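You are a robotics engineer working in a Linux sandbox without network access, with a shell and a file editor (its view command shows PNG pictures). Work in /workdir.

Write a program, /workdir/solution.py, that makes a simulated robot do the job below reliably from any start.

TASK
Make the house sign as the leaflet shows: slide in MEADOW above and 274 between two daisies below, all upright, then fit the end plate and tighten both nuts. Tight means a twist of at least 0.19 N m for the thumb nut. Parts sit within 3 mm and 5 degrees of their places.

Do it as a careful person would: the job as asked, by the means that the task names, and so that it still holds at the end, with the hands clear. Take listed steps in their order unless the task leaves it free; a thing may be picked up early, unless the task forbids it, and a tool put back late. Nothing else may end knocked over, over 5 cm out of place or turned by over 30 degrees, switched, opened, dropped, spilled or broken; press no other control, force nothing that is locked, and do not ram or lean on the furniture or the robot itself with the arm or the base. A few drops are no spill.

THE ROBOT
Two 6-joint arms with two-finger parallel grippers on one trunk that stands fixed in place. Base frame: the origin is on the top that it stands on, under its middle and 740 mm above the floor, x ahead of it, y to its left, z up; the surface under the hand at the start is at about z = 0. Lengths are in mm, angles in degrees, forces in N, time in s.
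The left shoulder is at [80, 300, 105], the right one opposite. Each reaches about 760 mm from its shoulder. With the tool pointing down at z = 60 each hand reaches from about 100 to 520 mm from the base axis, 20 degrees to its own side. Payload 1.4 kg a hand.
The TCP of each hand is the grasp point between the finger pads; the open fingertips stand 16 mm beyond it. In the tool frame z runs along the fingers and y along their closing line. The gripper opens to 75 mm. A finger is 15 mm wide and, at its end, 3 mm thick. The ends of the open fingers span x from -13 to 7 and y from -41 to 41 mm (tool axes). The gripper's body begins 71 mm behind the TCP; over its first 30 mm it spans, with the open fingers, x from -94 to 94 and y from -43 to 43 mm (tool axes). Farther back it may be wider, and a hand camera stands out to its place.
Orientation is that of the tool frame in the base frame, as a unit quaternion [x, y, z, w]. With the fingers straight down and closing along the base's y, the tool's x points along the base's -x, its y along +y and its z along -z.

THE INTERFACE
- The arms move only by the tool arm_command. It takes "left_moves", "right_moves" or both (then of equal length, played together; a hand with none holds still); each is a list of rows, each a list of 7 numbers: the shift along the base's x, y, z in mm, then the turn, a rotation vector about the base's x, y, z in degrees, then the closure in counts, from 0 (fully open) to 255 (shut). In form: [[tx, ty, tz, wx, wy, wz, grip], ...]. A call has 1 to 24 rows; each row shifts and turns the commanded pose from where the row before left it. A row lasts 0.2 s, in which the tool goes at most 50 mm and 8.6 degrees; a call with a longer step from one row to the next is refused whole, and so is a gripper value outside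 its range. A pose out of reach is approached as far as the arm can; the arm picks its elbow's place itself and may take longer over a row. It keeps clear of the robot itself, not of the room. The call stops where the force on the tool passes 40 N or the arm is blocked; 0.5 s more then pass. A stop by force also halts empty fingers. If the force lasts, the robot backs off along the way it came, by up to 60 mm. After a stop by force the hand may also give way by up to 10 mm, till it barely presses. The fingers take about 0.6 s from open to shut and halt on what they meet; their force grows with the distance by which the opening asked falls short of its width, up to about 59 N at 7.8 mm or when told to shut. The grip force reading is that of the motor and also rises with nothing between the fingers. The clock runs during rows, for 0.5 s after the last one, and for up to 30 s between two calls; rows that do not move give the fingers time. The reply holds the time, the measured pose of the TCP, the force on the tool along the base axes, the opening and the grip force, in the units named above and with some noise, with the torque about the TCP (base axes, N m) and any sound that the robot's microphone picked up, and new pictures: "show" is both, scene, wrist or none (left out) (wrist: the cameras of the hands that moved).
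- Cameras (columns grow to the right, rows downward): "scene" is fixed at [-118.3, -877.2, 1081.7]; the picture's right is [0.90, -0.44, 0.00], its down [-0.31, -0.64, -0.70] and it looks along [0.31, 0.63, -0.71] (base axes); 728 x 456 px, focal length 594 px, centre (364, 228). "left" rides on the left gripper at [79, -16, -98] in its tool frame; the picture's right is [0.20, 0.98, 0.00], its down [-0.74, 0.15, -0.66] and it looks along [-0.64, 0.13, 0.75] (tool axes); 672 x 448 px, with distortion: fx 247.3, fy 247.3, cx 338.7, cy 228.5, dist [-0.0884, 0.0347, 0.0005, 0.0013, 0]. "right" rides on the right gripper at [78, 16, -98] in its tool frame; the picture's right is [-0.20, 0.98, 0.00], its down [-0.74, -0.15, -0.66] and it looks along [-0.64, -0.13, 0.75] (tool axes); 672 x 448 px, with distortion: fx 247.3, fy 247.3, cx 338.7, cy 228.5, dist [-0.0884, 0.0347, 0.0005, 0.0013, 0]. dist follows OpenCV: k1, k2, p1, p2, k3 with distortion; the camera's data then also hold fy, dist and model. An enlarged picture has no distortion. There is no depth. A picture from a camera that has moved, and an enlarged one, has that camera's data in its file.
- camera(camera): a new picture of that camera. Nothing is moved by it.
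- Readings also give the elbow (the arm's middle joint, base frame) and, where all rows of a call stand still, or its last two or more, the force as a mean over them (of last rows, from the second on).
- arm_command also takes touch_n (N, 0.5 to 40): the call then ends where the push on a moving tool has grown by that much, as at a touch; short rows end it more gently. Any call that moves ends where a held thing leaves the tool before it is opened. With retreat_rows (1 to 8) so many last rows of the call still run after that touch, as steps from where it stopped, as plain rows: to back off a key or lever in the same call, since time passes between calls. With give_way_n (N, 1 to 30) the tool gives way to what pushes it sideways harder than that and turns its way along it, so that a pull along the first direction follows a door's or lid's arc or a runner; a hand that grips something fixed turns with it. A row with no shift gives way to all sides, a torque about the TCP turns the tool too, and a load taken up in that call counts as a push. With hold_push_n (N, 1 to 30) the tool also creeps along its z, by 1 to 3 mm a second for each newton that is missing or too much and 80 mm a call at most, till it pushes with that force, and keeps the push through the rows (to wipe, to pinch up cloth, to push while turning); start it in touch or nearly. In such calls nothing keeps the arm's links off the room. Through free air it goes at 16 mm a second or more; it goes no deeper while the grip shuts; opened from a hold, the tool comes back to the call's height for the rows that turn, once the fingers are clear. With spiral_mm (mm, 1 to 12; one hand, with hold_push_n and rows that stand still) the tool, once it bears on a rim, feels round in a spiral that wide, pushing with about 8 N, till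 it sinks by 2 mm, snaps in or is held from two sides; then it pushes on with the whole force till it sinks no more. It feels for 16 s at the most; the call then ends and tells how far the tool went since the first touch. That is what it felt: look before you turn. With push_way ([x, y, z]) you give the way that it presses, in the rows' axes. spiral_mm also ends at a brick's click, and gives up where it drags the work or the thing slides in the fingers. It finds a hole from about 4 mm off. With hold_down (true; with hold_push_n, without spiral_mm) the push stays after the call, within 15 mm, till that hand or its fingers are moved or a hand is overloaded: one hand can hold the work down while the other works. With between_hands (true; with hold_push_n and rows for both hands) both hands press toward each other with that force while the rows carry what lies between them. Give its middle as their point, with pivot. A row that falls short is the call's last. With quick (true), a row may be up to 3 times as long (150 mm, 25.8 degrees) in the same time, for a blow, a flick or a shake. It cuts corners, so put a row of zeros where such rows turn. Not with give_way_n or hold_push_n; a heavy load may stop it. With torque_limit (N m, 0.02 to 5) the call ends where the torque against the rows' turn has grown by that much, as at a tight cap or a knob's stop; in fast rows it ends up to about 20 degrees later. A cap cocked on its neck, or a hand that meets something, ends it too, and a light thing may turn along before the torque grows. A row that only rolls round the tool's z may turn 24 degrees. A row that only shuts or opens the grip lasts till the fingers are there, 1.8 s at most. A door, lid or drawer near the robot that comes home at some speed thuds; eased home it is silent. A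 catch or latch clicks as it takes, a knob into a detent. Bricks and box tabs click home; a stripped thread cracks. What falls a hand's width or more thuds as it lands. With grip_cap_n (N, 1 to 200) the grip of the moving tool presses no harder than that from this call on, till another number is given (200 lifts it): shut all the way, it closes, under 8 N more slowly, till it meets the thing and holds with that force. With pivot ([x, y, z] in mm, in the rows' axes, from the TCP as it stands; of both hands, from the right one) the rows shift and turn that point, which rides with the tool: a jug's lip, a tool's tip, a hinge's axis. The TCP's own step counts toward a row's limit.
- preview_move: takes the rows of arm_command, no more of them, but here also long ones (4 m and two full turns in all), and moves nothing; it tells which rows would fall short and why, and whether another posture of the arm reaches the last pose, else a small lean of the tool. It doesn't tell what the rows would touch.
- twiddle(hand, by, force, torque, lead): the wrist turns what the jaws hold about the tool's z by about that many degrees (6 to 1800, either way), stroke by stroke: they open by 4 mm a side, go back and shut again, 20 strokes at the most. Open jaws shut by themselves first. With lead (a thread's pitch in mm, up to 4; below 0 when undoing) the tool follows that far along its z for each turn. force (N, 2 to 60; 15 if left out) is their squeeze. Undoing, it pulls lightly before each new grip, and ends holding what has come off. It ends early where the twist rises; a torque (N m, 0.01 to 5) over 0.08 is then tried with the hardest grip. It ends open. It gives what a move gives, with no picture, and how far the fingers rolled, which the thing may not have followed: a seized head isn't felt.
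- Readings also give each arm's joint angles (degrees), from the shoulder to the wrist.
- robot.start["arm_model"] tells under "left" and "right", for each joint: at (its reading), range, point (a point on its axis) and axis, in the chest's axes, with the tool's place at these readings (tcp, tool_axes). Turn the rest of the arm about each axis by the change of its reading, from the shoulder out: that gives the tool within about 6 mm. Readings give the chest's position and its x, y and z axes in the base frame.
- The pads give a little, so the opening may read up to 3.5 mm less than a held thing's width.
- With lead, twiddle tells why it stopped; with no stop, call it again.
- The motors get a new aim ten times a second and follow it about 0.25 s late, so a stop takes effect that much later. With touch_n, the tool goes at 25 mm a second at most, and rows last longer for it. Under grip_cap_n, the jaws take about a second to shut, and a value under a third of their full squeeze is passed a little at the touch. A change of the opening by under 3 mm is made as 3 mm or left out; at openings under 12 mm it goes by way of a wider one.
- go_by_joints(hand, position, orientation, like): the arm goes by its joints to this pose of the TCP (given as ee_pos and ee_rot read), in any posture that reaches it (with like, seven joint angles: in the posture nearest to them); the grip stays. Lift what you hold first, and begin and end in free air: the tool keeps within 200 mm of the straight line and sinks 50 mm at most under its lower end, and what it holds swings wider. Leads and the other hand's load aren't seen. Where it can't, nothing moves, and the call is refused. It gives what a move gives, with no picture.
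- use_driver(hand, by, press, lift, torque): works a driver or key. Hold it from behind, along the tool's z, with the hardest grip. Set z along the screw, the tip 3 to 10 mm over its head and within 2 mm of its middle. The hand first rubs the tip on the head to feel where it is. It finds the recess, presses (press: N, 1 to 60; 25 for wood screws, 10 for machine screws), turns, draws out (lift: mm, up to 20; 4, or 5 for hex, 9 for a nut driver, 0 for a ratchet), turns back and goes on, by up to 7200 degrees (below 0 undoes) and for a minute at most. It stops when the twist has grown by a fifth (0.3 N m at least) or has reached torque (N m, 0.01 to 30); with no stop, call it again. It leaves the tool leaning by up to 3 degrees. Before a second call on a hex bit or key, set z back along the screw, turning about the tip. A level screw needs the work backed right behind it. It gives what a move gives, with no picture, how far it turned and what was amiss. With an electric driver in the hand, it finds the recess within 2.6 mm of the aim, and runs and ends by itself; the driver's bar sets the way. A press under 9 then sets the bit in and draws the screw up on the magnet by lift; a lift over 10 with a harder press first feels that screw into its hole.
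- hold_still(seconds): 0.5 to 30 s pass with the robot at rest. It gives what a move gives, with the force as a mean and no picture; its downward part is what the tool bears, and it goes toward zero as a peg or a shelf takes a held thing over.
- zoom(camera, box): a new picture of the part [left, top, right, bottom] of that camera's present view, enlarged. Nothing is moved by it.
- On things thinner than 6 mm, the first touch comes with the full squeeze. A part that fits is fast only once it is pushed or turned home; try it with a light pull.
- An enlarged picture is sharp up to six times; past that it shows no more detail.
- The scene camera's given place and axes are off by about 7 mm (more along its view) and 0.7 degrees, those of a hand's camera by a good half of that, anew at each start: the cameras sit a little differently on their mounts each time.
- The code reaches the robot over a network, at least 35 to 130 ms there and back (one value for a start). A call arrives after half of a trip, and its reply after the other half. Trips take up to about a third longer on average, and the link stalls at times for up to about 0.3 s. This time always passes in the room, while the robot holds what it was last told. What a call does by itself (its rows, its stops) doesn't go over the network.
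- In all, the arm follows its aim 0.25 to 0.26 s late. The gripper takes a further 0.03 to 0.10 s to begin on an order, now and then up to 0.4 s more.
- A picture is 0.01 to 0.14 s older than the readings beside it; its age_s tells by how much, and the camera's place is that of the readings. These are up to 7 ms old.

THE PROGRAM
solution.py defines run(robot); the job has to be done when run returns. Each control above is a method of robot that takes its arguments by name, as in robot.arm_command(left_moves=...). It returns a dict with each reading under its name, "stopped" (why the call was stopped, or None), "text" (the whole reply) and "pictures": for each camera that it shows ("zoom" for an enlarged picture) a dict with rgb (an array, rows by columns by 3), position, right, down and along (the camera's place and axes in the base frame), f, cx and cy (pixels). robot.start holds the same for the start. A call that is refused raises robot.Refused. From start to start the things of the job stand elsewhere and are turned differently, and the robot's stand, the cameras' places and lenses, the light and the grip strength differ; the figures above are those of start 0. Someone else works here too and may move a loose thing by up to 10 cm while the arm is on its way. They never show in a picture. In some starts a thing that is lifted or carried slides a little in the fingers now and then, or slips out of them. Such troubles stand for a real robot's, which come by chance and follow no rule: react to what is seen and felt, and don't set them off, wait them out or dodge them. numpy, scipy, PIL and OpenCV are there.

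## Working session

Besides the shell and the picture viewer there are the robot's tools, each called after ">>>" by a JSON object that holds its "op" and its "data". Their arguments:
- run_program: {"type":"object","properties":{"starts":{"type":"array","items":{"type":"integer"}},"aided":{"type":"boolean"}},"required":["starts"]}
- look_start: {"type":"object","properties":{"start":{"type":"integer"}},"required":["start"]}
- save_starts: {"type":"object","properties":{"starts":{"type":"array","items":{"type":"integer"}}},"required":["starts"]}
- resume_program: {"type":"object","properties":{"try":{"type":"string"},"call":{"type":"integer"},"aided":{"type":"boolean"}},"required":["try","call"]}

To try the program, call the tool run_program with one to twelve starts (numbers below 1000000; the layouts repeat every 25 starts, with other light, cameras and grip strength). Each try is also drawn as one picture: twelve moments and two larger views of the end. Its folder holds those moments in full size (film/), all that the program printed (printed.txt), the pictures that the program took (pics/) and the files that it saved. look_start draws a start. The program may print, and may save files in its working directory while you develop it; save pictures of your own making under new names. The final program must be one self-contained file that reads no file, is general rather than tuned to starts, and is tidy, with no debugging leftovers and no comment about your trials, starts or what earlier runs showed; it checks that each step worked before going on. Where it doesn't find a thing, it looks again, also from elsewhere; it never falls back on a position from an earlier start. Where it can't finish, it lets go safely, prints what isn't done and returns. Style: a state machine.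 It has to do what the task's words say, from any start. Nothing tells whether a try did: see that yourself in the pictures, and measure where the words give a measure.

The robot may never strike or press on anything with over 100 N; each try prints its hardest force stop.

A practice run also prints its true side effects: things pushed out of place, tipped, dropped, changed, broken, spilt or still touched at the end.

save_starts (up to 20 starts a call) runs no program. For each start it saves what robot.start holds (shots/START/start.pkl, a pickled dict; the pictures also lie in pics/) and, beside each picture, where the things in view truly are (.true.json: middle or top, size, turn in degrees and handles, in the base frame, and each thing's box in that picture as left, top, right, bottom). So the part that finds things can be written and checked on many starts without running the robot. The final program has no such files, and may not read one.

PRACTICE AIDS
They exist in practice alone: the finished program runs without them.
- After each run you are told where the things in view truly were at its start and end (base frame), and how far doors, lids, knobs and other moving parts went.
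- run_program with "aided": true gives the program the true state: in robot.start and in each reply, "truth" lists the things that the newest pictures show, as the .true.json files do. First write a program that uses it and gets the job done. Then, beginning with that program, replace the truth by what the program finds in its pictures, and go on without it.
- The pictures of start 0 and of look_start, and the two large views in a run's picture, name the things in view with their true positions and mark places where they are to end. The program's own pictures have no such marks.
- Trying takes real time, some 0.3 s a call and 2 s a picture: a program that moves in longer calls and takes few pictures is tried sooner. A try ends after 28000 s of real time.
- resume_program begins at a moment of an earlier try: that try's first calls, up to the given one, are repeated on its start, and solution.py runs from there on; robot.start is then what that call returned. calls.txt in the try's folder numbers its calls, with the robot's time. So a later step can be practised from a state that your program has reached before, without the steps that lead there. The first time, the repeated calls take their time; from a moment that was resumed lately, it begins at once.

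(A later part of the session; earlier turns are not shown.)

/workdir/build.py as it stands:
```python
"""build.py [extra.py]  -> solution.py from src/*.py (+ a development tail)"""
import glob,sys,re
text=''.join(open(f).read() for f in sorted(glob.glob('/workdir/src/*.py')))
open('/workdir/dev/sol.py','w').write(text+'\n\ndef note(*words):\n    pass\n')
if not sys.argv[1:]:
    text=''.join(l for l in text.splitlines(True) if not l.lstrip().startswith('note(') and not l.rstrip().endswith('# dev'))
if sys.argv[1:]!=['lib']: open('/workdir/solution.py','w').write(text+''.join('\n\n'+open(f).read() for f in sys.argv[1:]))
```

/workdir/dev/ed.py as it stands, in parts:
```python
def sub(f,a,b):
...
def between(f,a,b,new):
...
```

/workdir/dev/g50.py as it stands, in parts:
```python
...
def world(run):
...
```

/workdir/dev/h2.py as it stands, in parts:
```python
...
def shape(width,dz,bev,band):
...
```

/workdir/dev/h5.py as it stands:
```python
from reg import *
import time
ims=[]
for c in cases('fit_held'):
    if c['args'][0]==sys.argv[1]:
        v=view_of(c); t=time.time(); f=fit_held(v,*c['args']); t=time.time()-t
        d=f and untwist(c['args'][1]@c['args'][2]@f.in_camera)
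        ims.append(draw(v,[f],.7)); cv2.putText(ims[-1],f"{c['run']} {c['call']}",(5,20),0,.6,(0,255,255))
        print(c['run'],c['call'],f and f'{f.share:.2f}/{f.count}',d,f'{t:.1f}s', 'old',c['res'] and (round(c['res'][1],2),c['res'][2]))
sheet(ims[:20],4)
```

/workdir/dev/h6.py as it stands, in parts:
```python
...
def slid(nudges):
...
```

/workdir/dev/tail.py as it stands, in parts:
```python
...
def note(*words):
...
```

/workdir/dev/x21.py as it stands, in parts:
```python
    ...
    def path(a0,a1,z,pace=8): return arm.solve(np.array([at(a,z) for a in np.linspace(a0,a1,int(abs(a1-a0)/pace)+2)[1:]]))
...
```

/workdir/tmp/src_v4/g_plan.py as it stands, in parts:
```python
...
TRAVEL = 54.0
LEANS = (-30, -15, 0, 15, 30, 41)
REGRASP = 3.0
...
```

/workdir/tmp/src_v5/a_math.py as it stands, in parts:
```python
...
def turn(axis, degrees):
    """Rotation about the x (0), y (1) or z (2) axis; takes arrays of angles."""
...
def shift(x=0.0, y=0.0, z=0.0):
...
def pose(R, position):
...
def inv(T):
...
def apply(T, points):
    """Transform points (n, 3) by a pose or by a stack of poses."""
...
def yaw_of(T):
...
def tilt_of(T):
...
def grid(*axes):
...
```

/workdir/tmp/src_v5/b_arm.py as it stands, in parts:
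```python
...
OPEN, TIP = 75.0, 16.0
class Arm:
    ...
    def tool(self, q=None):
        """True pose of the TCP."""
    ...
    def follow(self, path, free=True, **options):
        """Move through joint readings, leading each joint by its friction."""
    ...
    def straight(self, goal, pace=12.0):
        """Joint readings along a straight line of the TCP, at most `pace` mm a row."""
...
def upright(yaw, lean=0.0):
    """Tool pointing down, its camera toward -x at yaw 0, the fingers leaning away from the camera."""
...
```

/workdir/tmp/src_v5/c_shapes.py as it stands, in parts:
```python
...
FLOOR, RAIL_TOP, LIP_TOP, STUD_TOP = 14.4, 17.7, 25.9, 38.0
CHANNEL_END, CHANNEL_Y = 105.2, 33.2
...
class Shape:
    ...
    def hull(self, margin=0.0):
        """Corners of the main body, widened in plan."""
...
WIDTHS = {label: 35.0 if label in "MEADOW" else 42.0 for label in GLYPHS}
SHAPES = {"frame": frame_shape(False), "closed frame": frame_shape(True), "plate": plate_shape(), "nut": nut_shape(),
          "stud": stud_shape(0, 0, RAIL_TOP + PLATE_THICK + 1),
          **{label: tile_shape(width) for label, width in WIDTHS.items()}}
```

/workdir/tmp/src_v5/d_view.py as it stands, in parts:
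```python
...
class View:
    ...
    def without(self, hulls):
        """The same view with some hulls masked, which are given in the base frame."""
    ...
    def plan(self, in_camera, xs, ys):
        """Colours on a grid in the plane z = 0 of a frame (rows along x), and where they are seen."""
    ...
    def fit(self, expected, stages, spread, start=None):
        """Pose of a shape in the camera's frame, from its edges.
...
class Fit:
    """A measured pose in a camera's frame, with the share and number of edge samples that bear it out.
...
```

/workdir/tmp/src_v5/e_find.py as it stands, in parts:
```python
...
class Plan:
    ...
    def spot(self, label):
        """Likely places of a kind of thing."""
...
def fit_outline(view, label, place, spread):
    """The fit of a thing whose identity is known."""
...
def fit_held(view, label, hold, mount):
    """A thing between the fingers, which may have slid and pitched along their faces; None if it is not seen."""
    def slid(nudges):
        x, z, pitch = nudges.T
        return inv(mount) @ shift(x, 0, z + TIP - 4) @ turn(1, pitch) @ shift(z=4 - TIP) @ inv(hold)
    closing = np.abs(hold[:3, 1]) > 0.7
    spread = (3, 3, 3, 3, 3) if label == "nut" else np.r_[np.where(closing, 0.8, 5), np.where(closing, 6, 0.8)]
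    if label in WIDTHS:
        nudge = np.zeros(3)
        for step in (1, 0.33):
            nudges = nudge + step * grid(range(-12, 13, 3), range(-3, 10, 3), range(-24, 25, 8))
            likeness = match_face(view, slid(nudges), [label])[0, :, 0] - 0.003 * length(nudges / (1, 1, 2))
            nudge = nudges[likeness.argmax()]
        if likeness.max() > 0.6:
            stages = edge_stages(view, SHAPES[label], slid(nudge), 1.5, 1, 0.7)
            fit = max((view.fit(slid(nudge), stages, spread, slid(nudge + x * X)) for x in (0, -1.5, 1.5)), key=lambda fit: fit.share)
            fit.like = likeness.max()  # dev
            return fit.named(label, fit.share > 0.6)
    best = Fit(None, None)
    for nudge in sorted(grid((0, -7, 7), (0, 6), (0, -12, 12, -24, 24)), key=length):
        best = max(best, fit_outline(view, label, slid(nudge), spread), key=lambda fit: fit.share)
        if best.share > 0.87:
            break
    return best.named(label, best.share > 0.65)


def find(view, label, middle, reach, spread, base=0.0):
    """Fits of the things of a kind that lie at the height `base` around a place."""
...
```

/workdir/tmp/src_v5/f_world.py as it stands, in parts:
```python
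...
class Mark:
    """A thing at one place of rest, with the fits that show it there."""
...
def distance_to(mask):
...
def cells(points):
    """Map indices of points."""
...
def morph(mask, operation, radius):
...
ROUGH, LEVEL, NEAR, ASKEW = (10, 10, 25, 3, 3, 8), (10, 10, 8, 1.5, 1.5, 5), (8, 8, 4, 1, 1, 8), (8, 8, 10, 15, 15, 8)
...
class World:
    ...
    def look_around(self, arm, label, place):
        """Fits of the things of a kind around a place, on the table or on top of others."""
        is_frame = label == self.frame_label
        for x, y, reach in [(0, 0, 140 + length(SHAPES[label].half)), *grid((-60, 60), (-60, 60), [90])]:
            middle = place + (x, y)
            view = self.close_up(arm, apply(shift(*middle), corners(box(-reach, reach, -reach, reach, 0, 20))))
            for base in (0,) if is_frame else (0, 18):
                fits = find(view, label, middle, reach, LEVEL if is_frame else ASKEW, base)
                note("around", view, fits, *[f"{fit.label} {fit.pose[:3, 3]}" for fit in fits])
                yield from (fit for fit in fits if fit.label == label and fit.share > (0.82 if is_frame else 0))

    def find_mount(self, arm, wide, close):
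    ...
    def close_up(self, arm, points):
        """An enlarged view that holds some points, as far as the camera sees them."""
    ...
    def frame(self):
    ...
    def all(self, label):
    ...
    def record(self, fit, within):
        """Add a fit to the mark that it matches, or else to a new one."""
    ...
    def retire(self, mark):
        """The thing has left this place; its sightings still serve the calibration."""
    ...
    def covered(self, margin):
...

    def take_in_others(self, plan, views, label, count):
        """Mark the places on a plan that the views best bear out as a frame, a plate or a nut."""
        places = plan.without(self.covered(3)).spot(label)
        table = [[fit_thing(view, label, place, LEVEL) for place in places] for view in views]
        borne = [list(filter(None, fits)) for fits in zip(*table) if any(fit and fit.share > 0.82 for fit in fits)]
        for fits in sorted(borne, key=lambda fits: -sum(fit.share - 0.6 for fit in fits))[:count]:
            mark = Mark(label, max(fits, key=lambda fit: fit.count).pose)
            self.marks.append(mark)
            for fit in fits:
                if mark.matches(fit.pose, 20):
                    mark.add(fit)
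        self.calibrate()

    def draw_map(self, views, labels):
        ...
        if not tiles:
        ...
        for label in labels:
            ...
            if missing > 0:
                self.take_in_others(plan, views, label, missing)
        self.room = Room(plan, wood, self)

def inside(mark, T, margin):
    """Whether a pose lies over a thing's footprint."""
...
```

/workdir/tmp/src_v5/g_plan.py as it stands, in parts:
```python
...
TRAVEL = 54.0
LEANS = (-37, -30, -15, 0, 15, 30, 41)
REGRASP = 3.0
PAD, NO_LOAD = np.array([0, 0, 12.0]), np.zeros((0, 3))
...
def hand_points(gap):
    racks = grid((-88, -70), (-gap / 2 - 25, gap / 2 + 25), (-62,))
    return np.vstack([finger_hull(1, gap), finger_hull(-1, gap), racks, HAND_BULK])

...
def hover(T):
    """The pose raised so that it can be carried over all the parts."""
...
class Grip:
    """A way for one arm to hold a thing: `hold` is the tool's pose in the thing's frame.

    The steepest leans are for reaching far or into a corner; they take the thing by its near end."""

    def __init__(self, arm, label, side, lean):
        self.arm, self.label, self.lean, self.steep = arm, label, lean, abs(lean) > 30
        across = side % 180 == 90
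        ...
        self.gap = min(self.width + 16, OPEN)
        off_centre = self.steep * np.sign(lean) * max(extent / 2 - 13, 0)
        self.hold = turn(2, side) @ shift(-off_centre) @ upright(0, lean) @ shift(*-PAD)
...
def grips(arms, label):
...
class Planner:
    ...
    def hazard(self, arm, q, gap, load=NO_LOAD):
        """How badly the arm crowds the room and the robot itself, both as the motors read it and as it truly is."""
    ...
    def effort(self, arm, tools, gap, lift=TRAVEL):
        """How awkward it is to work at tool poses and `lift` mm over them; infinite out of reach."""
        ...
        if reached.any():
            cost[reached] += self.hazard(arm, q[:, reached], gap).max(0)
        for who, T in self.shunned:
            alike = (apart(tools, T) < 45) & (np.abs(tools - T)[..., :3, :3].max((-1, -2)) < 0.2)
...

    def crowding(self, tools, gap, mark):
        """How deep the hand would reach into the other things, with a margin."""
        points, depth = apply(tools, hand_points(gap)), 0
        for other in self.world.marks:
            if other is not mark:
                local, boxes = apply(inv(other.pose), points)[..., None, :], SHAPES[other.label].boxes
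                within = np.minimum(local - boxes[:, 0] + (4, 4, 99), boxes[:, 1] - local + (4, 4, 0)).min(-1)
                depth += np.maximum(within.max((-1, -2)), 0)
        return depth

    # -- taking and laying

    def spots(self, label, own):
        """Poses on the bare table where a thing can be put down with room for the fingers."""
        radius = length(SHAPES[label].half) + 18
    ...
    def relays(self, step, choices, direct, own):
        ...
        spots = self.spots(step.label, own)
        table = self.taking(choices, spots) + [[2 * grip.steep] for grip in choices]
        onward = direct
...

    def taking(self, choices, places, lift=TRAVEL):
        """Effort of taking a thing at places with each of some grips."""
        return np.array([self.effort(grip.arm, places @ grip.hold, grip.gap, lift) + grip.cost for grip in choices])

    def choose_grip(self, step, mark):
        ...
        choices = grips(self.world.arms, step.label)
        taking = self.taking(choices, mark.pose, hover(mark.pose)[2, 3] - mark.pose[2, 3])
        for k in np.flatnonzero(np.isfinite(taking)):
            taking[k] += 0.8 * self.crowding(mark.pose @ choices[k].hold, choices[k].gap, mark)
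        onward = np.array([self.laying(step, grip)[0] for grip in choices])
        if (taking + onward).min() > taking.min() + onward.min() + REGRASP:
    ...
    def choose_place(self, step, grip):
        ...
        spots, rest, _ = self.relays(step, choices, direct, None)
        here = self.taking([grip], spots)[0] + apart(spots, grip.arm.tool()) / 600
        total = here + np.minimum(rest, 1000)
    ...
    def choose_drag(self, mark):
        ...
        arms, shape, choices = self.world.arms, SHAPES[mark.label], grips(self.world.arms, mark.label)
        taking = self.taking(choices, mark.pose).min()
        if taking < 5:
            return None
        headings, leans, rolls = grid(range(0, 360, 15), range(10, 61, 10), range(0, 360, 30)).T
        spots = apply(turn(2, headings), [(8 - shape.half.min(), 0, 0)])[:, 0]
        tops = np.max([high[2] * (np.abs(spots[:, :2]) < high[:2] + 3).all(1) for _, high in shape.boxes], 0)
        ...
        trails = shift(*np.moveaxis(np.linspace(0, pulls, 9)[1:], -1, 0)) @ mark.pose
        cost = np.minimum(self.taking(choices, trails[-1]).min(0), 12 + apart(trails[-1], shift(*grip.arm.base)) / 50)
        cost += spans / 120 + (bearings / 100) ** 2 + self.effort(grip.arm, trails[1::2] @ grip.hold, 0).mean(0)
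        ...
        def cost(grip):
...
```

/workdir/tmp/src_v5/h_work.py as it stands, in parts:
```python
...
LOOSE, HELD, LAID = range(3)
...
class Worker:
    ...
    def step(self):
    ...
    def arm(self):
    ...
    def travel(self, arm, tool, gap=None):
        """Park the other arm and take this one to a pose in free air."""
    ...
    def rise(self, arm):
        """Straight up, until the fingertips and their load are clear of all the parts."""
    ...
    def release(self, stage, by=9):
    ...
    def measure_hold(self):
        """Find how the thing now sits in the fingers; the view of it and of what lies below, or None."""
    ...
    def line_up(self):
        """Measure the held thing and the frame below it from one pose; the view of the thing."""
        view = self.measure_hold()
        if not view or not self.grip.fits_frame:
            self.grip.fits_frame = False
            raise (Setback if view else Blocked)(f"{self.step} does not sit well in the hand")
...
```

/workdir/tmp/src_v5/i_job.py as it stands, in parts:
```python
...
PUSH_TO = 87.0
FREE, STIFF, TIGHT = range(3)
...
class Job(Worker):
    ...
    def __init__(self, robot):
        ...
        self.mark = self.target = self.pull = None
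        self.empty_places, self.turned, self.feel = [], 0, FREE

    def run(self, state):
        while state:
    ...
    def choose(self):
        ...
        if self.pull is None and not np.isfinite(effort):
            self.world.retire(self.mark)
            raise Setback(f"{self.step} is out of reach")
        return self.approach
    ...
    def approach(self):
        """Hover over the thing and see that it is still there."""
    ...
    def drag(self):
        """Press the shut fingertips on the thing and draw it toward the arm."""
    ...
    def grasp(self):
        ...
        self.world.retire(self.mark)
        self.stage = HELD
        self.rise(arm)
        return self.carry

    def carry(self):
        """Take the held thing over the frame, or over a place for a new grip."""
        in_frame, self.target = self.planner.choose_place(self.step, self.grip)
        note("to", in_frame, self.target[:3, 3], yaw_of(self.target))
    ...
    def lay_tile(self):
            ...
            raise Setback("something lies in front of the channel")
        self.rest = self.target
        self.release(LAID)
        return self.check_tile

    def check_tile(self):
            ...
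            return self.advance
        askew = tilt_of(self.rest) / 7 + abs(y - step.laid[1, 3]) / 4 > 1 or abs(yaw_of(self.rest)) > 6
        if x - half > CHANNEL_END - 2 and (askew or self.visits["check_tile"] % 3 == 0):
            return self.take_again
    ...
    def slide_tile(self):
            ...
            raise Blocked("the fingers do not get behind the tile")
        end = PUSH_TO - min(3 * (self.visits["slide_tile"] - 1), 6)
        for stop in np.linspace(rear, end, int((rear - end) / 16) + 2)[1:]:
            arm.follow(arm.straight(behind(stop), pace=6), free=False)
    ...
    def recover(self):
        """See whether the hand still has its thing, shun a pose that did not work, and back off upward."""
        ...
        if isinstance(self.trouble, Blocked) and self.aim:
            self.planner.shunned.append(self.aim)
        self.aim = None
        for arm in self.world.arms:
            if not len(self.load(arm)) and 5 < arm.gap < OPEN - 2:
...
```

View /workdir/tmp/m.png

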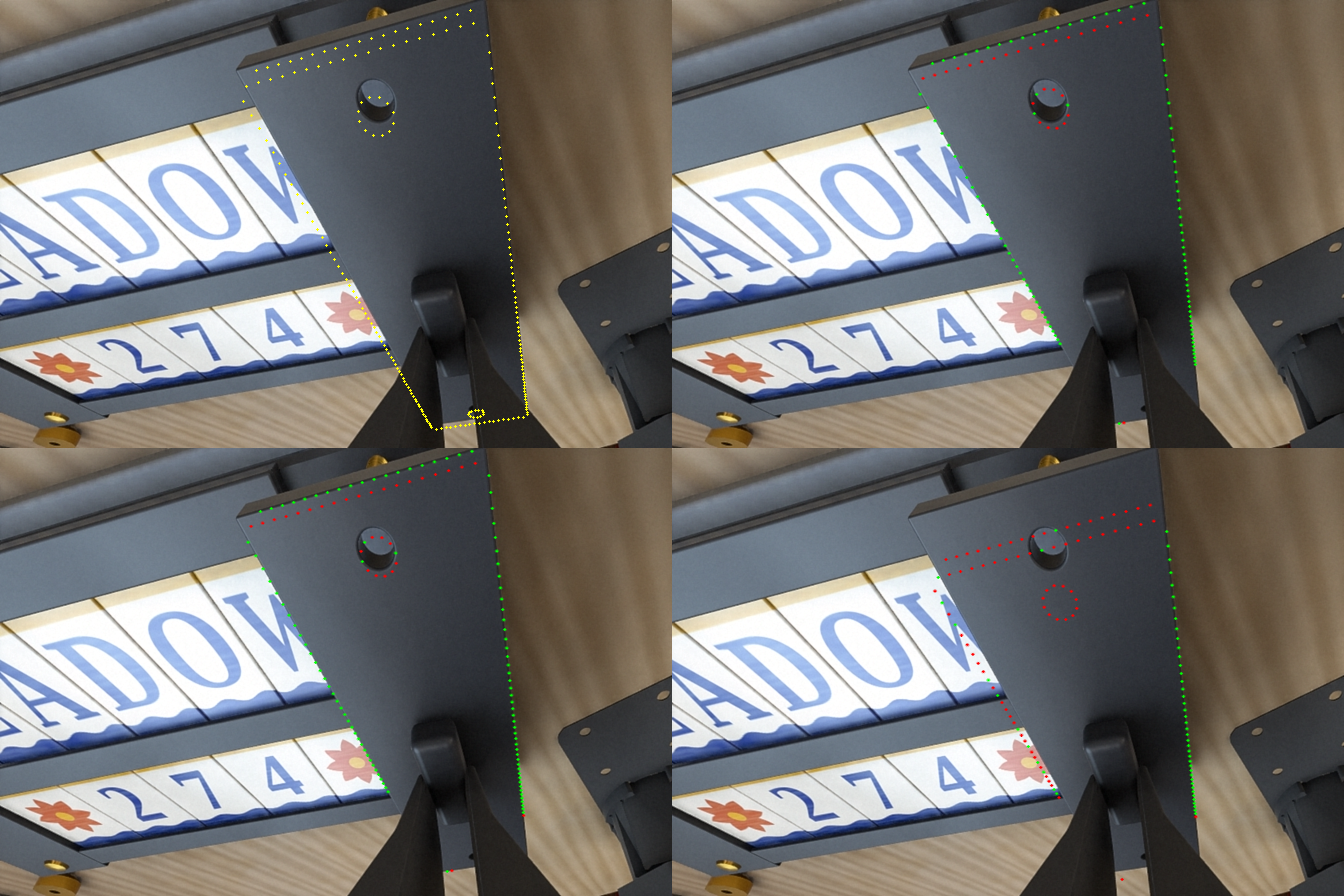

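```bash
cd /workdir; cat dev/ed.py; cat > tmp/e1.py <<'EOF'
import sys; sys.path.insert(0,'/workdir/dev')
from ed import *
sub('e','''    best = Fit(None, None)
    for nudge in sorted(grid((0, -7, 7), (0, 6), (0, -12, 12, -24, 24)), key=length):
        best = max(best, fit_outline(view, label, slid(nudge), spread), key=lambda fit: fit.share)
        if best.share > 0.87:
            break''','''    best = Fit(None, None)
    for nudge in sorted(grid((0, -2, 2, -4, 4, -7, 7, -11, 11), (0, 6), (0, -12, 12, -24, 24)), key=length):
        best = max(best, fit_outline(view, label, slid(nudge), spread), key=lambda fit: fit.share * fit.count)
        if best.share > 0.9:
            break''')
sub('f','''    def take_in_others(self, plan, views, label, count):
        """Mark the places on a plan that the views best bear out as a frame, a plate or a nut."""
        places = plan.without(self.covered(3)).spot(label)
''','''    def take_in_others(self, plan, wood, views, label, count):
        """Mark the places on a plan that the views best bear out as a frame, a plate or a nut."""
        off_table = distance_to(morph(wood, cv2.MORPH_OPEN, 12)) > SHAPES[label].half.min() + 20
        places = plan.without(self.covered(3) | off_table).spot(label)
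''')
sub('f','self.take_in_others(plan, views, label, missing)','self.take_in_others(plan, wood, views, label, missing)')
sub('f','''                yield from (fit for fit in fits if fit.label == label and fit.share > (0.82 if is_frame else 0))
''','''                for fit in fits:
                    pictured = self.room.heights[cells(fit.pose[:3, 3])] > 70 and fit.share < 0.92
                    if fit.label == label and not pictured and (label in WIDTHS or fit.share > 0.8):
                        yield fit
''')
sub('f','''        """Fits of the things of a kind around a place, on the table or on top of others."""''','''        """Fits of the things of a kind around a place, on the table or on others, but not as pictures on a leaflet."""''')
sub('g','LEANS = (-37, -30, -15, 0, 15, 30, 41)','LEANS = (-30, -15, 0, 15, 30, 41)')
sub('g','''    racks = grid((-88, -70), (-gap / 2 - 25, gap / 2 + 25), (-62,))
''','''    racks = grid((-92,), np.linspace(-1, 1, 5) * (gap / 2 + 22), (-49,))
''')
sub('g','''    The steepest leans are for reaching far or into a corner; they take the thing by its near end."""''','''    The steepest lean is for reaching far; it takes the thing by its near end."""''')
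sub('g','self.arm, self.label, self.lean, self.steep = arm, label, lean, abs(lean) > 30','self.arm, self.label, self.lean, self.steep, self.tries = arm, label, lean, lean > 30, 0')
sub('g','off_centre = self.steep * np.sign(lean) * max(extent / 2 - 13, 0)','off_centre = self.steep * max(extent / 2 - 13, 0)')
sub('g','''            cost[reached] += self.hazard(arm, q[:, reached], gap).max(0)
''','''            hazard = self.hazard(arm, q[:, reached], gap).max(0)
            cost[reached] += np.where(hazard < MOST_HAZARD, hazard, np.inf)
''')
sub('g','REGRASP = 3.0','REGRASP, MOST_HAZARD = 3.0, 22.0')
between('g','    def crowding(self','    # -- taking and laying','''    def crowding(self, tools, gap, mark):
        """How deep the hand would reach into the other things, with a margin that grows away from the fingertips."""
        hand, depth = hand_points(gap), np.zeros(np.shape(tools)[:-2])
        hand = hand[apply(tools, hand)[..., 2].reshape(-1, len(hand)).min(0) < STUD_TOP]
        margins = (4 + 0.2 * (TIP - hand[:, 2]))[:, None, None] * (1, 1, 0)
        for other in self.world.marks:
            near = inside(other, tools, 130)
            if other is not mark and near.any():
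                local, boxes = apply(inv(other.pose) @ tools[near], hand)[..., None, :], SHAPES[other.label].boxes
                within = np.minimum(local - boxes[:, 0] + 99 * Z, boxes[:, 1] - local) + margins
                depth[near] += within.min(-1).max((-1, -2), initial=0)
        return depth

''')
sub('g','''        table = self.taking(choices, spots) + [[2 * grip.steep] for grip in choices]''','''        table = self.taking(choices, spots, own) + [[2 * grip.steep] for grip in choices]''')
sub('g','''    def taking(self, choices, places, lift=TRAVEL):
        """Effort of taking a thing at places with each of some grips."""
        return np.array([self.effort(grip.arm, places @ grip.hold, grip.gap, lift) + grip.cost for grip in choices])
''','''    def taking(self, choices, places, own, lift=TRAVEL):
        """Effort of taking a thing at places with each of some grips; `own` is its mark."""
        return np.array([self.effort(grip.arm, places @ grip.hold, grip.gap, lift) + grip.cost
                         + 0.8 * self.crowding(places @ grip.hold, grip.gap, own) for grip in choices])
''')
sub('g','''        taking = self.taking(choices, mark.pose, hover(mark.pose)[2, 3] - mark.pose[2, 3])
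        for k in np.flatnonzero(np.isfinite(taking)):
            taking[k] += 0.8 * self.crowding(mark.pose @ choices[k].hold, choices[k].gap, mark)
''','''        for grip in choices:
            grip.gap -= 6 * isinstance(mark, Perch)
        taking = self.taking(choices, mark.pose, mark, hover(mark.pose)[2, 3] - mark.pose[2, 3])
''')
sub('g','here = self.taking([grip], spots)[0]','here = self.taking([grip], spots, None)[0]')
sub('g','taking = self.taking(choices, mark.pose).min()','taking = self.taking(choices, mark.pose, mark).min()')
sub('g','self.taking(choices, trails[-1]).min(0)','self.taking(choices, trails[-1], mark).min(0)')
sub('h','''        view = self.measure_hold()
        if not view or not''','''        view = self.measure_hold()
        self.grip.tries += 1
        if not view or not''')
sub('i','''        in_frame, self.target = self.planner.choose_place''','''        self.grip.fits_frame &= self.grip.tries < 3
        in_frame, self.target = self.planner.choose_place''')
sub('i','''        self.world.retire(self.mark)
        self.world.marks.append(Mark(self.mark.label, shift''','''        self.planner.shunned.append(self.aim)
        self.world.retire(self.mark)
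        self.world.marks.append(Mark(self.mark.label, shift''')
sub('i','''        self.stage = HELD
        self.rise(arm)
''','''        self.stage, frame = HELD, self.world.frame
        under_lips = CHANNEL_END + 4 - apply(inv(frame.pose) @ self.target, SHAPES[grip.label].hull())[:, 0].min()
        if grip.label in WIDTHS and 0 < under_lips < 20 and inside(frame, self.target, 0):
            arm.follow(arm.straight(shift(*under_lips * frame.pose[:3, 0]) @ arm.tool(), pace=3), free=False)
        self.rise(arm)
''')
sub('i','''        self.rest = self.target
        self.release(LAID)
''','''        self.rest, self.pushed = self.target, False
        self.release(LAID)
''')
sub('i','''        askew = tilt_of(self.rest) / 7 + abs(y - step.laid[1, 3]) / 4 > 1 or abs(yaw_of(self.rest)) > 6
        if x - half > CHANNEL_END - 2 and (askew or self.visits["check_tile"] % 3 == 0):''','''        askew = tilt_of(self.rest) / 12 + abs(y - step.laid[1, 3]) / 3.5 > 1 or abs(yaw_of(self.rest)) > 6
        if x - half > CHANNEL_END - 7 and (askew or self.pushed):''')
sub('i','''        end = PUSH_TO - min(3 * (self.visits["slide_tile"] - 1), 6)
''','''        end, self.pushed = PUSH_TO - min(3 * (self.visits["slide_tile"] - 1), 6), True
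''')
sub('i','''        self.empty_places, self.turned, self.feel = [], 0, FREE

''','''        self.empty_places, self.pushed, self.turned, self.feel = [], False, 0, FREE

''')
EOF
python tmp/e1.py && python build.py lib && cd dev && python h5.py plate | tail -14; python h5.py nut
```

```text
def sub(f,a,b):
    f='/workdir/src/'+[n for n in __import__('os').listdir('/workdir/src') if n.startswith(f)][0]
    s=open(f).read(); assert s.count(a)==1,(f,a,s.count(a)); open(f,'w').write(s.replace(a,b))
def between(f,a,b,new):
    f='/workdir/src/'+[n for n in __import__('os').listdir('/workdir/src') if n.startswith(f)][0]
    s=open(f).read(); assert s.count(a)==1,(f,a,s.count(a)); i=s.index(a); j=s.index(b,i); open(f,'w').write(s[:i]+new+s[j:])
029_start4 537 0.98/100 [-0.6 -0.6  1.1  0.  -0.1 -0.1] 0.0s old (np.float64(0.98), np.int64(100))
029_start6 570 0.90/117 [ 0.3  0.9 -0.3  0.3  0.3 -0.2] 1.0s old (np.float64(0.9), np.int64(117))
029_start7 537 0.98/126 [-0.5 -2.3 -2.6 -0.3 -0.1 -0. ] 0.1s old (np.float64(0.81), np.int64(93))
029_start7 547 0.97/126 [ 0.   4.   0.1 -1.8 -0.2  0.1] 0.1s old (np.float64(0.84), np.int64(98))
029_start7 561 0.98/128 [-0.1  4.4 -0.2 -0.7 -0.2  0.1] 0.1s old (np.float64(0.88), np.int64(101))
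029_start7 575 0.92/122 [-0.   4.8 -0.1 -0.6 -0.2  0.1] 0.1s old (np.float64(0.75), np.int64(76))
029_start7 588 0.90/84 [ 0.  -4.   0.  -0.  -0.1 -0. ] 0.1s old (np.float64(0.9), np.int64(82))
029_start7 602 0.92/81 [-0.  -1.9 -0.2  0.4 -0.   0. ] 0.0s old (np.float64(0.93), np.int64(84))
029_start7 616 0.92/82 [-0.   0.  -0.2  0.2  0.   0. ] 0.0s old (np.float64(0.92), np.int64(82))
029_start7 631 0.91/81 [ 0.   0.  -0.4  0.7  0.  -0. ] 0.0s old (np.float64(0.91), np.int64(81))
029_start7 645 0.91/80 [-0.   1.9 -0.3  0.5  0.   0. ] 0.0s old (np.float64(0.9), np.int64(79))
029_start7 656 0.93/82 [ 0.  -0.  -0.3  0.5  0.   0. ] 0.0s old (np.float64(0.93), np.int64(82))
029_start7 671 0.93/81 [-0.  -0.  -0.2  0.2 -0.  -0. ] 0.0s old (np.float64(0.93), np.int64(81))
029_start7 688 0.95/123 [-0.4 -0.4 -0.3 -0.2 -0.4 -0.1] 0.0s old (np.float64(0.95), np.int64(123))
022_start18 564 0.95/54 [ 0.3  2.   0.4 -1.5  1.1 -0. ] 0.0s old (np.float64(0.95), np.int64(54))
022_start18 692 0.98/58 [-0.7 -0.1  0.   0.7 -0.5 -0. ] 0.0s old (np.float64(0.98), np.int64(58))
022_start2 497 0.98/59 [-0.3 -0.6 -0.2 -1.5 -1.9 -0. ] 0.0s old (np.float64(0.98), np.int64(59))
022_start2 511 0.97/58 [-0.7 -0.2 -0.  -0.3  0.3 -0. ] 0.0s old (np.float64(0.97), np.int64(58))
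022_start2 540 0.90/55 [-0.8  0.   0.4  0.7 -0.2 -0. ] 0.0s old (np.float64(0.9), np.int64(55))
022_start2 554 1.00/61 [-0.7  0.2 -0.7 -0.4 -0.2 -0. ] 0.0s old (np.float64(1.0), np.int64(61))
022_start2 836 0.95/58 [ 0.4  0.8 -1.  -0.7  0.   0. ] 0.0s old (np.float64(0.95), np.int64(58))
024_start0 689 0.98/57 [-0.7  0.6 -0.8  0.3  0.5 -0. ] 0.0s old (np.float64(0.98), np.int64(57))
024_start0 766 1.00/58 [-0.6 -0.1  0.7  0.3 -0.1  0. ] 0.0s old (np.float64(1.0), np.int64(58))
024_start5 551 0.90/53 [-0.9  0.7  0.5 -0.1 -0.3 -0. ] 1.6s old (np.float64(0.9), np.int64(53))
024_start5 631 1.00/58 [ 0.6 -0.   2.2 -0.3  0.   0. ] 0.0s old (np.float64(1.0), np.int64(58))
027_start3 601 0.91/53 [ 0.7  0.2  0.4 -0.3  0.3 -0. ] 0.0s old (np.float64(0.91), np.int64(53))
027_start3 693 0.94/60 [-0.8 -0.7 -0.8 -0.4 -0.1 -0. ] 0.0s old (np.float64(0.94), np.int64(60))
027_start3 708 0.98/57 [-0.1 -0.8  1.2  0.3 -0.3  0. ] 0.0s old (np.float64(0.98), np.int64(57))
029_start4 561 0.98/60 [ 1.2 -0.8 -1.1 -0.3 -0.1  0. ] 0.0s old (np.float64(0.98), np.int64(60))
029_start4 641 0.95/58 [-0.3  0.5  1.  -0.1 -0.2  0. ] 0.0s old (np.float64(0.95), np.int64(58))
029_start6 593 0.94/61 [-0.3 -0.3 -1.8 -0.5 -1.2  0. ] 0.0s old (np.float64(0.94), np.int64(61))
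029_start6 679 0.97/56 [-0.7 -0.2  0.8  0.9 -0.   0. ] 0.0s old (np.float64(0.97), np.int64(56))
029_start7 712 0.97/57 [ 0.6 -0.2 -0.5 -0.4 -0.3  0. ] 0.0s old (np.float64(0.97), np.int64(57))
029_start7 895 0.98/56 [-0.7 -0.  -0.9 -0.1  0.3 -0. ] 0.0s old (np.float64(0.98), np.int64(56))
029_start7 910 1.00/60 [-0.  -1.   0.2  0.3 -0.4 -0. ] 0.0s old (np.float64(1.0), np.int64(60))
```

```bash
cd /workdir; cat > dev/x33.py <<'EOF'
def experiment(job):
    job.steps=job.steps[5:]; w=job.world; job.pushed=False
    for k,(lean,roll) in enumerate([(15,0),(15,180),(15,90),(15,135),(15,45),(30,0),(30,150),(30,90),(30,120),(45,60),(15,-90),(15,-135)]):
        mark=w.all('W')[0]; best=None
        goal=np.array([330,0.])-mark.pose[:2,3]
        for heading in range(0,360,15):
            spot=apply(turn(2,heading),[(-9.5,0,0)])[0]
            hold=shift(*spot[:2],8)@upright(heading,lean)@turn(2,roll)@shift(-2,0,-TIP); pull=-40*(mark.pose@turn(2,heading))[:3,0]
            for arm in w.arms:
                c=job.planner.effort(arm,np.stack([mark.pose@hold,shift(*pull)@mark.pose@hold]),0).max()-pull[:2]@goal/1500
                if best is None or c<best[0]: best=c,arm,hold,pull
        g=Grip(best[1],'W',0,0); g.hold,g.gap=best[2],0; job.grip,job.pull,job.mark=g,best[3],mark
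        try:
            s=job.approach()
            if s!=job.drag: s=None; job.mark=w.all('W')[0]; s=job.approach()
            before=job.target.copy(); job.visits['drag']=1; job.drag()
            v=job.close_up(w.all('W')[0].pose,60); fits=[f for f in find(v,'W',before[:2,3],90,NEAR) if f.label=='W']
            if not fits:
                job.travel(g.arm,shift(z=60)@g.arm.tool()); v=job.close_up(w.all('W')[0].pose,60); fits=[f for f in find(v,'W',before[:2,3],90,NEAR) if f.label=='W']
            note('RESULT',lean,roll,g.arm.name,job.pull,[(f.pose[:3,3]-before[:3,3]).round() for f in fits])
            if fits: w.retire(w.all('W')[0]); w.record(fits[0],20)
        except Setback as e:
            note('RESULT',lean,roll,e); job.trouble=e; job.recover()
EOF
echo '{"state":"029_start11/state_71.pkl"}' > dev/cfg.json; python build.py dev/tail.py dev/x33.py
```

```text
(no output)
```

>>> {"op": "resume_program", "data": {"try": "029_start11", "call": 71}}

```text
start 11: the program ran to its end; ended at 303 s after 100 calls; force stops 0; side effects: none; picture: runs/030_start11/film.png
truly, at the start (base frame, mm): slate sign frame middle [337.0, 339.0, 19.0], turned -86.0 degrees; letter m tile middle [229.0, 131.0, 4.0], turned -76.0 degrees; letter e tile middle [143.0, 359.0, 4.0], turned 11.0 degrees; letter a tile middle [459.0, 660.0, 4.0], turned -39.0 degrees; letter d tile middle [155.0, 278.0, 4.0], turned 176.0 degrees; letter o tile middle [247.0, 648.0, 4.0], turned -155.0 degrees; letter w tile middle [400.0, 68.0, 4.0], turned 36.0 degrees; daisy tile middle [562.0, 613.0, 4.0], turned -112.0 degrees; number two tile middle [205.0, -62.0, 4.0], turned -68.0 degrees; number seven tile middle [459.0, 562.0, 4.0], turned -81.0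 degrees; number four tile middle [627.0, -56.0, 4.0], turned 132.0 degrees; daisy tile middle [344.0, -33.0, 4.0], turned 152.0 degrees; end plate middle [477.0, 347.0, 10.0], turned -5.0 degrees; thumb nut middle [503.0, 482.0, 7.0], turned 58.0 degrees; thumb nut middle [460.0, 142.0, 7.0], turned -113.0 degrees; sun picture tile middle [368.0, -267.0, 5.0], turned 2.0 degrees
truly, at the end (base frame, mm): slate sign frame middle [337.0, 339.0, 19.0], turned -86.0 degrees; letter m tile middle [229.0, 131.0, 4.0], turned -76.0 degrees; letter e tile middle [143.0, 359.0, 4.0], turned 11.0 degrees; letter a tile middle [459.0, 660.0, 4.0], turned -39.0 degrees; letter d tile middle [155.0, 278.0, 4.0], turned 176.0 degrees; letter o tile middle [247.0, 648.0, 4.0], turned -155.0 degrees; letter w tile middle [313.0, 13.0, 4.0], turned 34.0 degrees; daisy tile middle [562.0, 613.0, 4.0], turned -112.0 degrees; number two tile middle [205.0, -62.0, 4.0], turned -68.0 degrees; number seven tile middle [459.0, 562.0, 4.0], turned -81.0 degrees; number four tile middle [627.0, -56.0, 4.0], turned 132.0 degrees; daisy tile middle [340.0, -133.0, 4.0], turned 154.0 degrees; end plate middle [477.0, 347.0, 10.0], turned -5.0 degrees; thumb nut middle [503.0, 482.0, 7.0], turned 58.0 degrees; thumb nut middle [460.0, 142.0, 7.0], turned -113.0 degrees; number five tile middle [369.0, 630.0, 4.0], turned -94.0 degrees
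```

```bash
cd /workdir; grep -E "RESULT|pressed|dragged" runs/030_start11/log.txt | cut -c1-170
```

```text
pressed [-25.  -31.2  -0. ] [-0.7  0.2  8.6] 0.64 [-0.6, -0.5, 9.4] 15.00
dragged [ 9.7 12.7  1.5] 3.88 [1.3, 3.7, 4.9]
RESULT 15 0 right [-25.  -31.2  -0. ] [array([ 4., -1.,  8.])]
pressed [-25.1 -31.1  -0. ] [-0.9  1.1  3.5] 1.03 [-1.7, -0.6, 5.5] 15.00
dragged [ 4.2  7.2 -3.3] 1.75 [-1.0, 5.0, 2.2]
RESULT 15 180 left [-25.1 -31.1  -0. ] [array([ -9., -12.,   2.])]
pressed [-32.4 -23.5  -0. ] [-0.4 -1.6  2.2] 0.09 [-0.3, -0.9, 6.5] 15.00
dragged [9.3 4.6 2.6] 2.56 [2.4, -0.5, 3.5]
RESULT 15 90 left [-32.4 -23.5  -0. ] [array([-19., -16.,   1.])]
pressed [-25.2 -31.1  -0. ] [ 1.4 -0.4  3.2] 0.69 [-0.1, -1.3, 6.4] 15.00
dragged [ 0.8  4.5 -4. ] 1.25 [-1.9, 5.3, 1.4]
RESULT 15 135 left [-25.2 -31.1  -0. ] [array([-1., -0., -0.])]
pressed [-25.4 -30.9  -0. ] [-1.1  0.8  2.9] 0.56 [1.8, 0.3, 9.2] 15.00
dragged [10.2 12.5  3.1] 4.39 [2.4, 2.0, 3.7]
RESULT 15 45 right [-25.4 -30.9  -0. ] [array([-12., -17.,   1.])]
pressed [-32.7 -23.1  -0. ] [3.1 3.6 1.8] 1.48 [-0.5, -0.6, 6.0] 30.00
dragged [11.1 10.1  2.3] 3.77 [1.6, 2.2, 1.6]
RESULT 30 0 right [-32.7 -23.1  -0. ] [array([-18., -12.,   1.])]
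pressed [-33.  -22.6  -0. ] [1.1 1.  4.5] 1.49 [-1.0, -0.6, 5.3] 30.00
dragged [ 5.3  6.2 -2. ] 2.32 [0.5, 2.9, 2.0]
RESULT 30 150 left [-33.  -22.6  -0. ] [array([ 2.,  2., -1.])]
pressed [-32.9 -22.8  -0. ] [-0.1 -0.4  2.1] 0.90 [-1.0, -3.0, 6.3] 30.00
dragged [7.2 6.3 2. ] 2.51 [-0.6, 2.2, 4.0]
RESULT 30 90 left [-32.9 -22.8  -0. ] [array([-21., -14.,  -0.])]
pressed [ 23.  -32.7  -0. ] [-1.8 -0.   3.2] 1.95 [1.2, -2.0, 6.2] 30.00
dragged [-5.4  8.5  3.1] 2.97 [0.2, 0.8, 3.9]
RESULT 30 120 right [ 23.  -32.7  -0. ] [array([ 18., -22.,   0.])]
pressed [-12.9  37.9  -0. ] [ 5.9 -6.6  1.3] 2.77 [0.3, 0.0, 3.0] 45.00
dragged [ 1.1 -1.9 -5.6] 1.73 [0.1, -1.3, 0.2]
RESULT 45 60 left [-12.9  37.9  -0. ] [array([ 1.,  2., -1.])]
pressed [ 7.4 39.3 -0. ] [-1.2 -0.6  1.2] 0.93 [1.5, 0.8, 6.7] 15.00
dragged [  0.7 -13.    1.2] 3.13 [2.1, -4.4, 4.3]
RESULT 15 -90 left [ 7.4 39.3 -0. ] [array([ 7., 24.,  0.])]
pressed [-36.1  17.2  -0. ] [-1.6 -1.7  3.8] 1.91 [-1.5, 2.7, 7.7] 15.00
dragged [ 8.1 -5.   3.9] 2.67 [0.4, -1.5, 3.4]
RESULT 15 -135 right [-36.1  17.2  -0. ] [array([-22.,  11.,   2.])]
```

```bash
cd /workdir; cat > tmp/e1.py <<'EOF'
import sys; sys.path.insert(0,'/workdir/dev')
from ed import *
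sub('g','range(10, 61, 10), range(0, 360, 30)).T','range(10, 61, 10), range(-120, 121, 30)).T')
sub('g','[(8 - shape.half.min(), 0, 0)]','[(12 - shape.half.min(), 0, 0)]')
EOF
python tmp/e1.py; echo '{}' > dev/cfg.json; python build.py dev/tail.py; cd dev; python off4.py real 029_start1 029_start11 029_start7 & python off4.py real 029_start4 029_start6 024_start12; wait
```

```text
029_start4 50 -50 push6 c10 e0.8 l yaw90 l-15 <left 1 393 30 60> daisy:inf(c249 l0 w0 pull [-50.3 -32.7]->5) arc r120/l30 look l30 20s
029_start1 50 -50 <right 1 77 10 90> W:22(c14 l0 w0 pull [-13.4 -58.5]->2) 4:4(c10 l0 w0) 22s
029_start6 30 -50 push6 c14 e0.5 l yaw90 l15 19s
029_start11 50 -50 <left 1 176 20 120> E:inf(c32 l0 w0 pull [59.8 -4.3]->1) <left 1 506 20 120> D:24(c33 l0 w0 pull [ 33.2 -22.3]->3) 22s
029_start7 30 -50 O:10(c273 l41 w0) push6 c13 e0.5 l yaw90 l-15 arc l142/l0 look l0 arc l105/l0 look l0 18s
024_start12 10 10 <left 2 -14 50 -90> O:inf(c284 l0 w0 pull [-116.6   28.2]->5) <right 27 327 60 0> 7:inf(c268 l0 w0 pull [-80.4 161. ]->7) 4:7(c9 l-30 w0) <left 5 -19 60 90> daisy:inf(c197 l0 w0 pull [-189.3   64.6]->5) plate:34(c120 l41 w0) 25s
```

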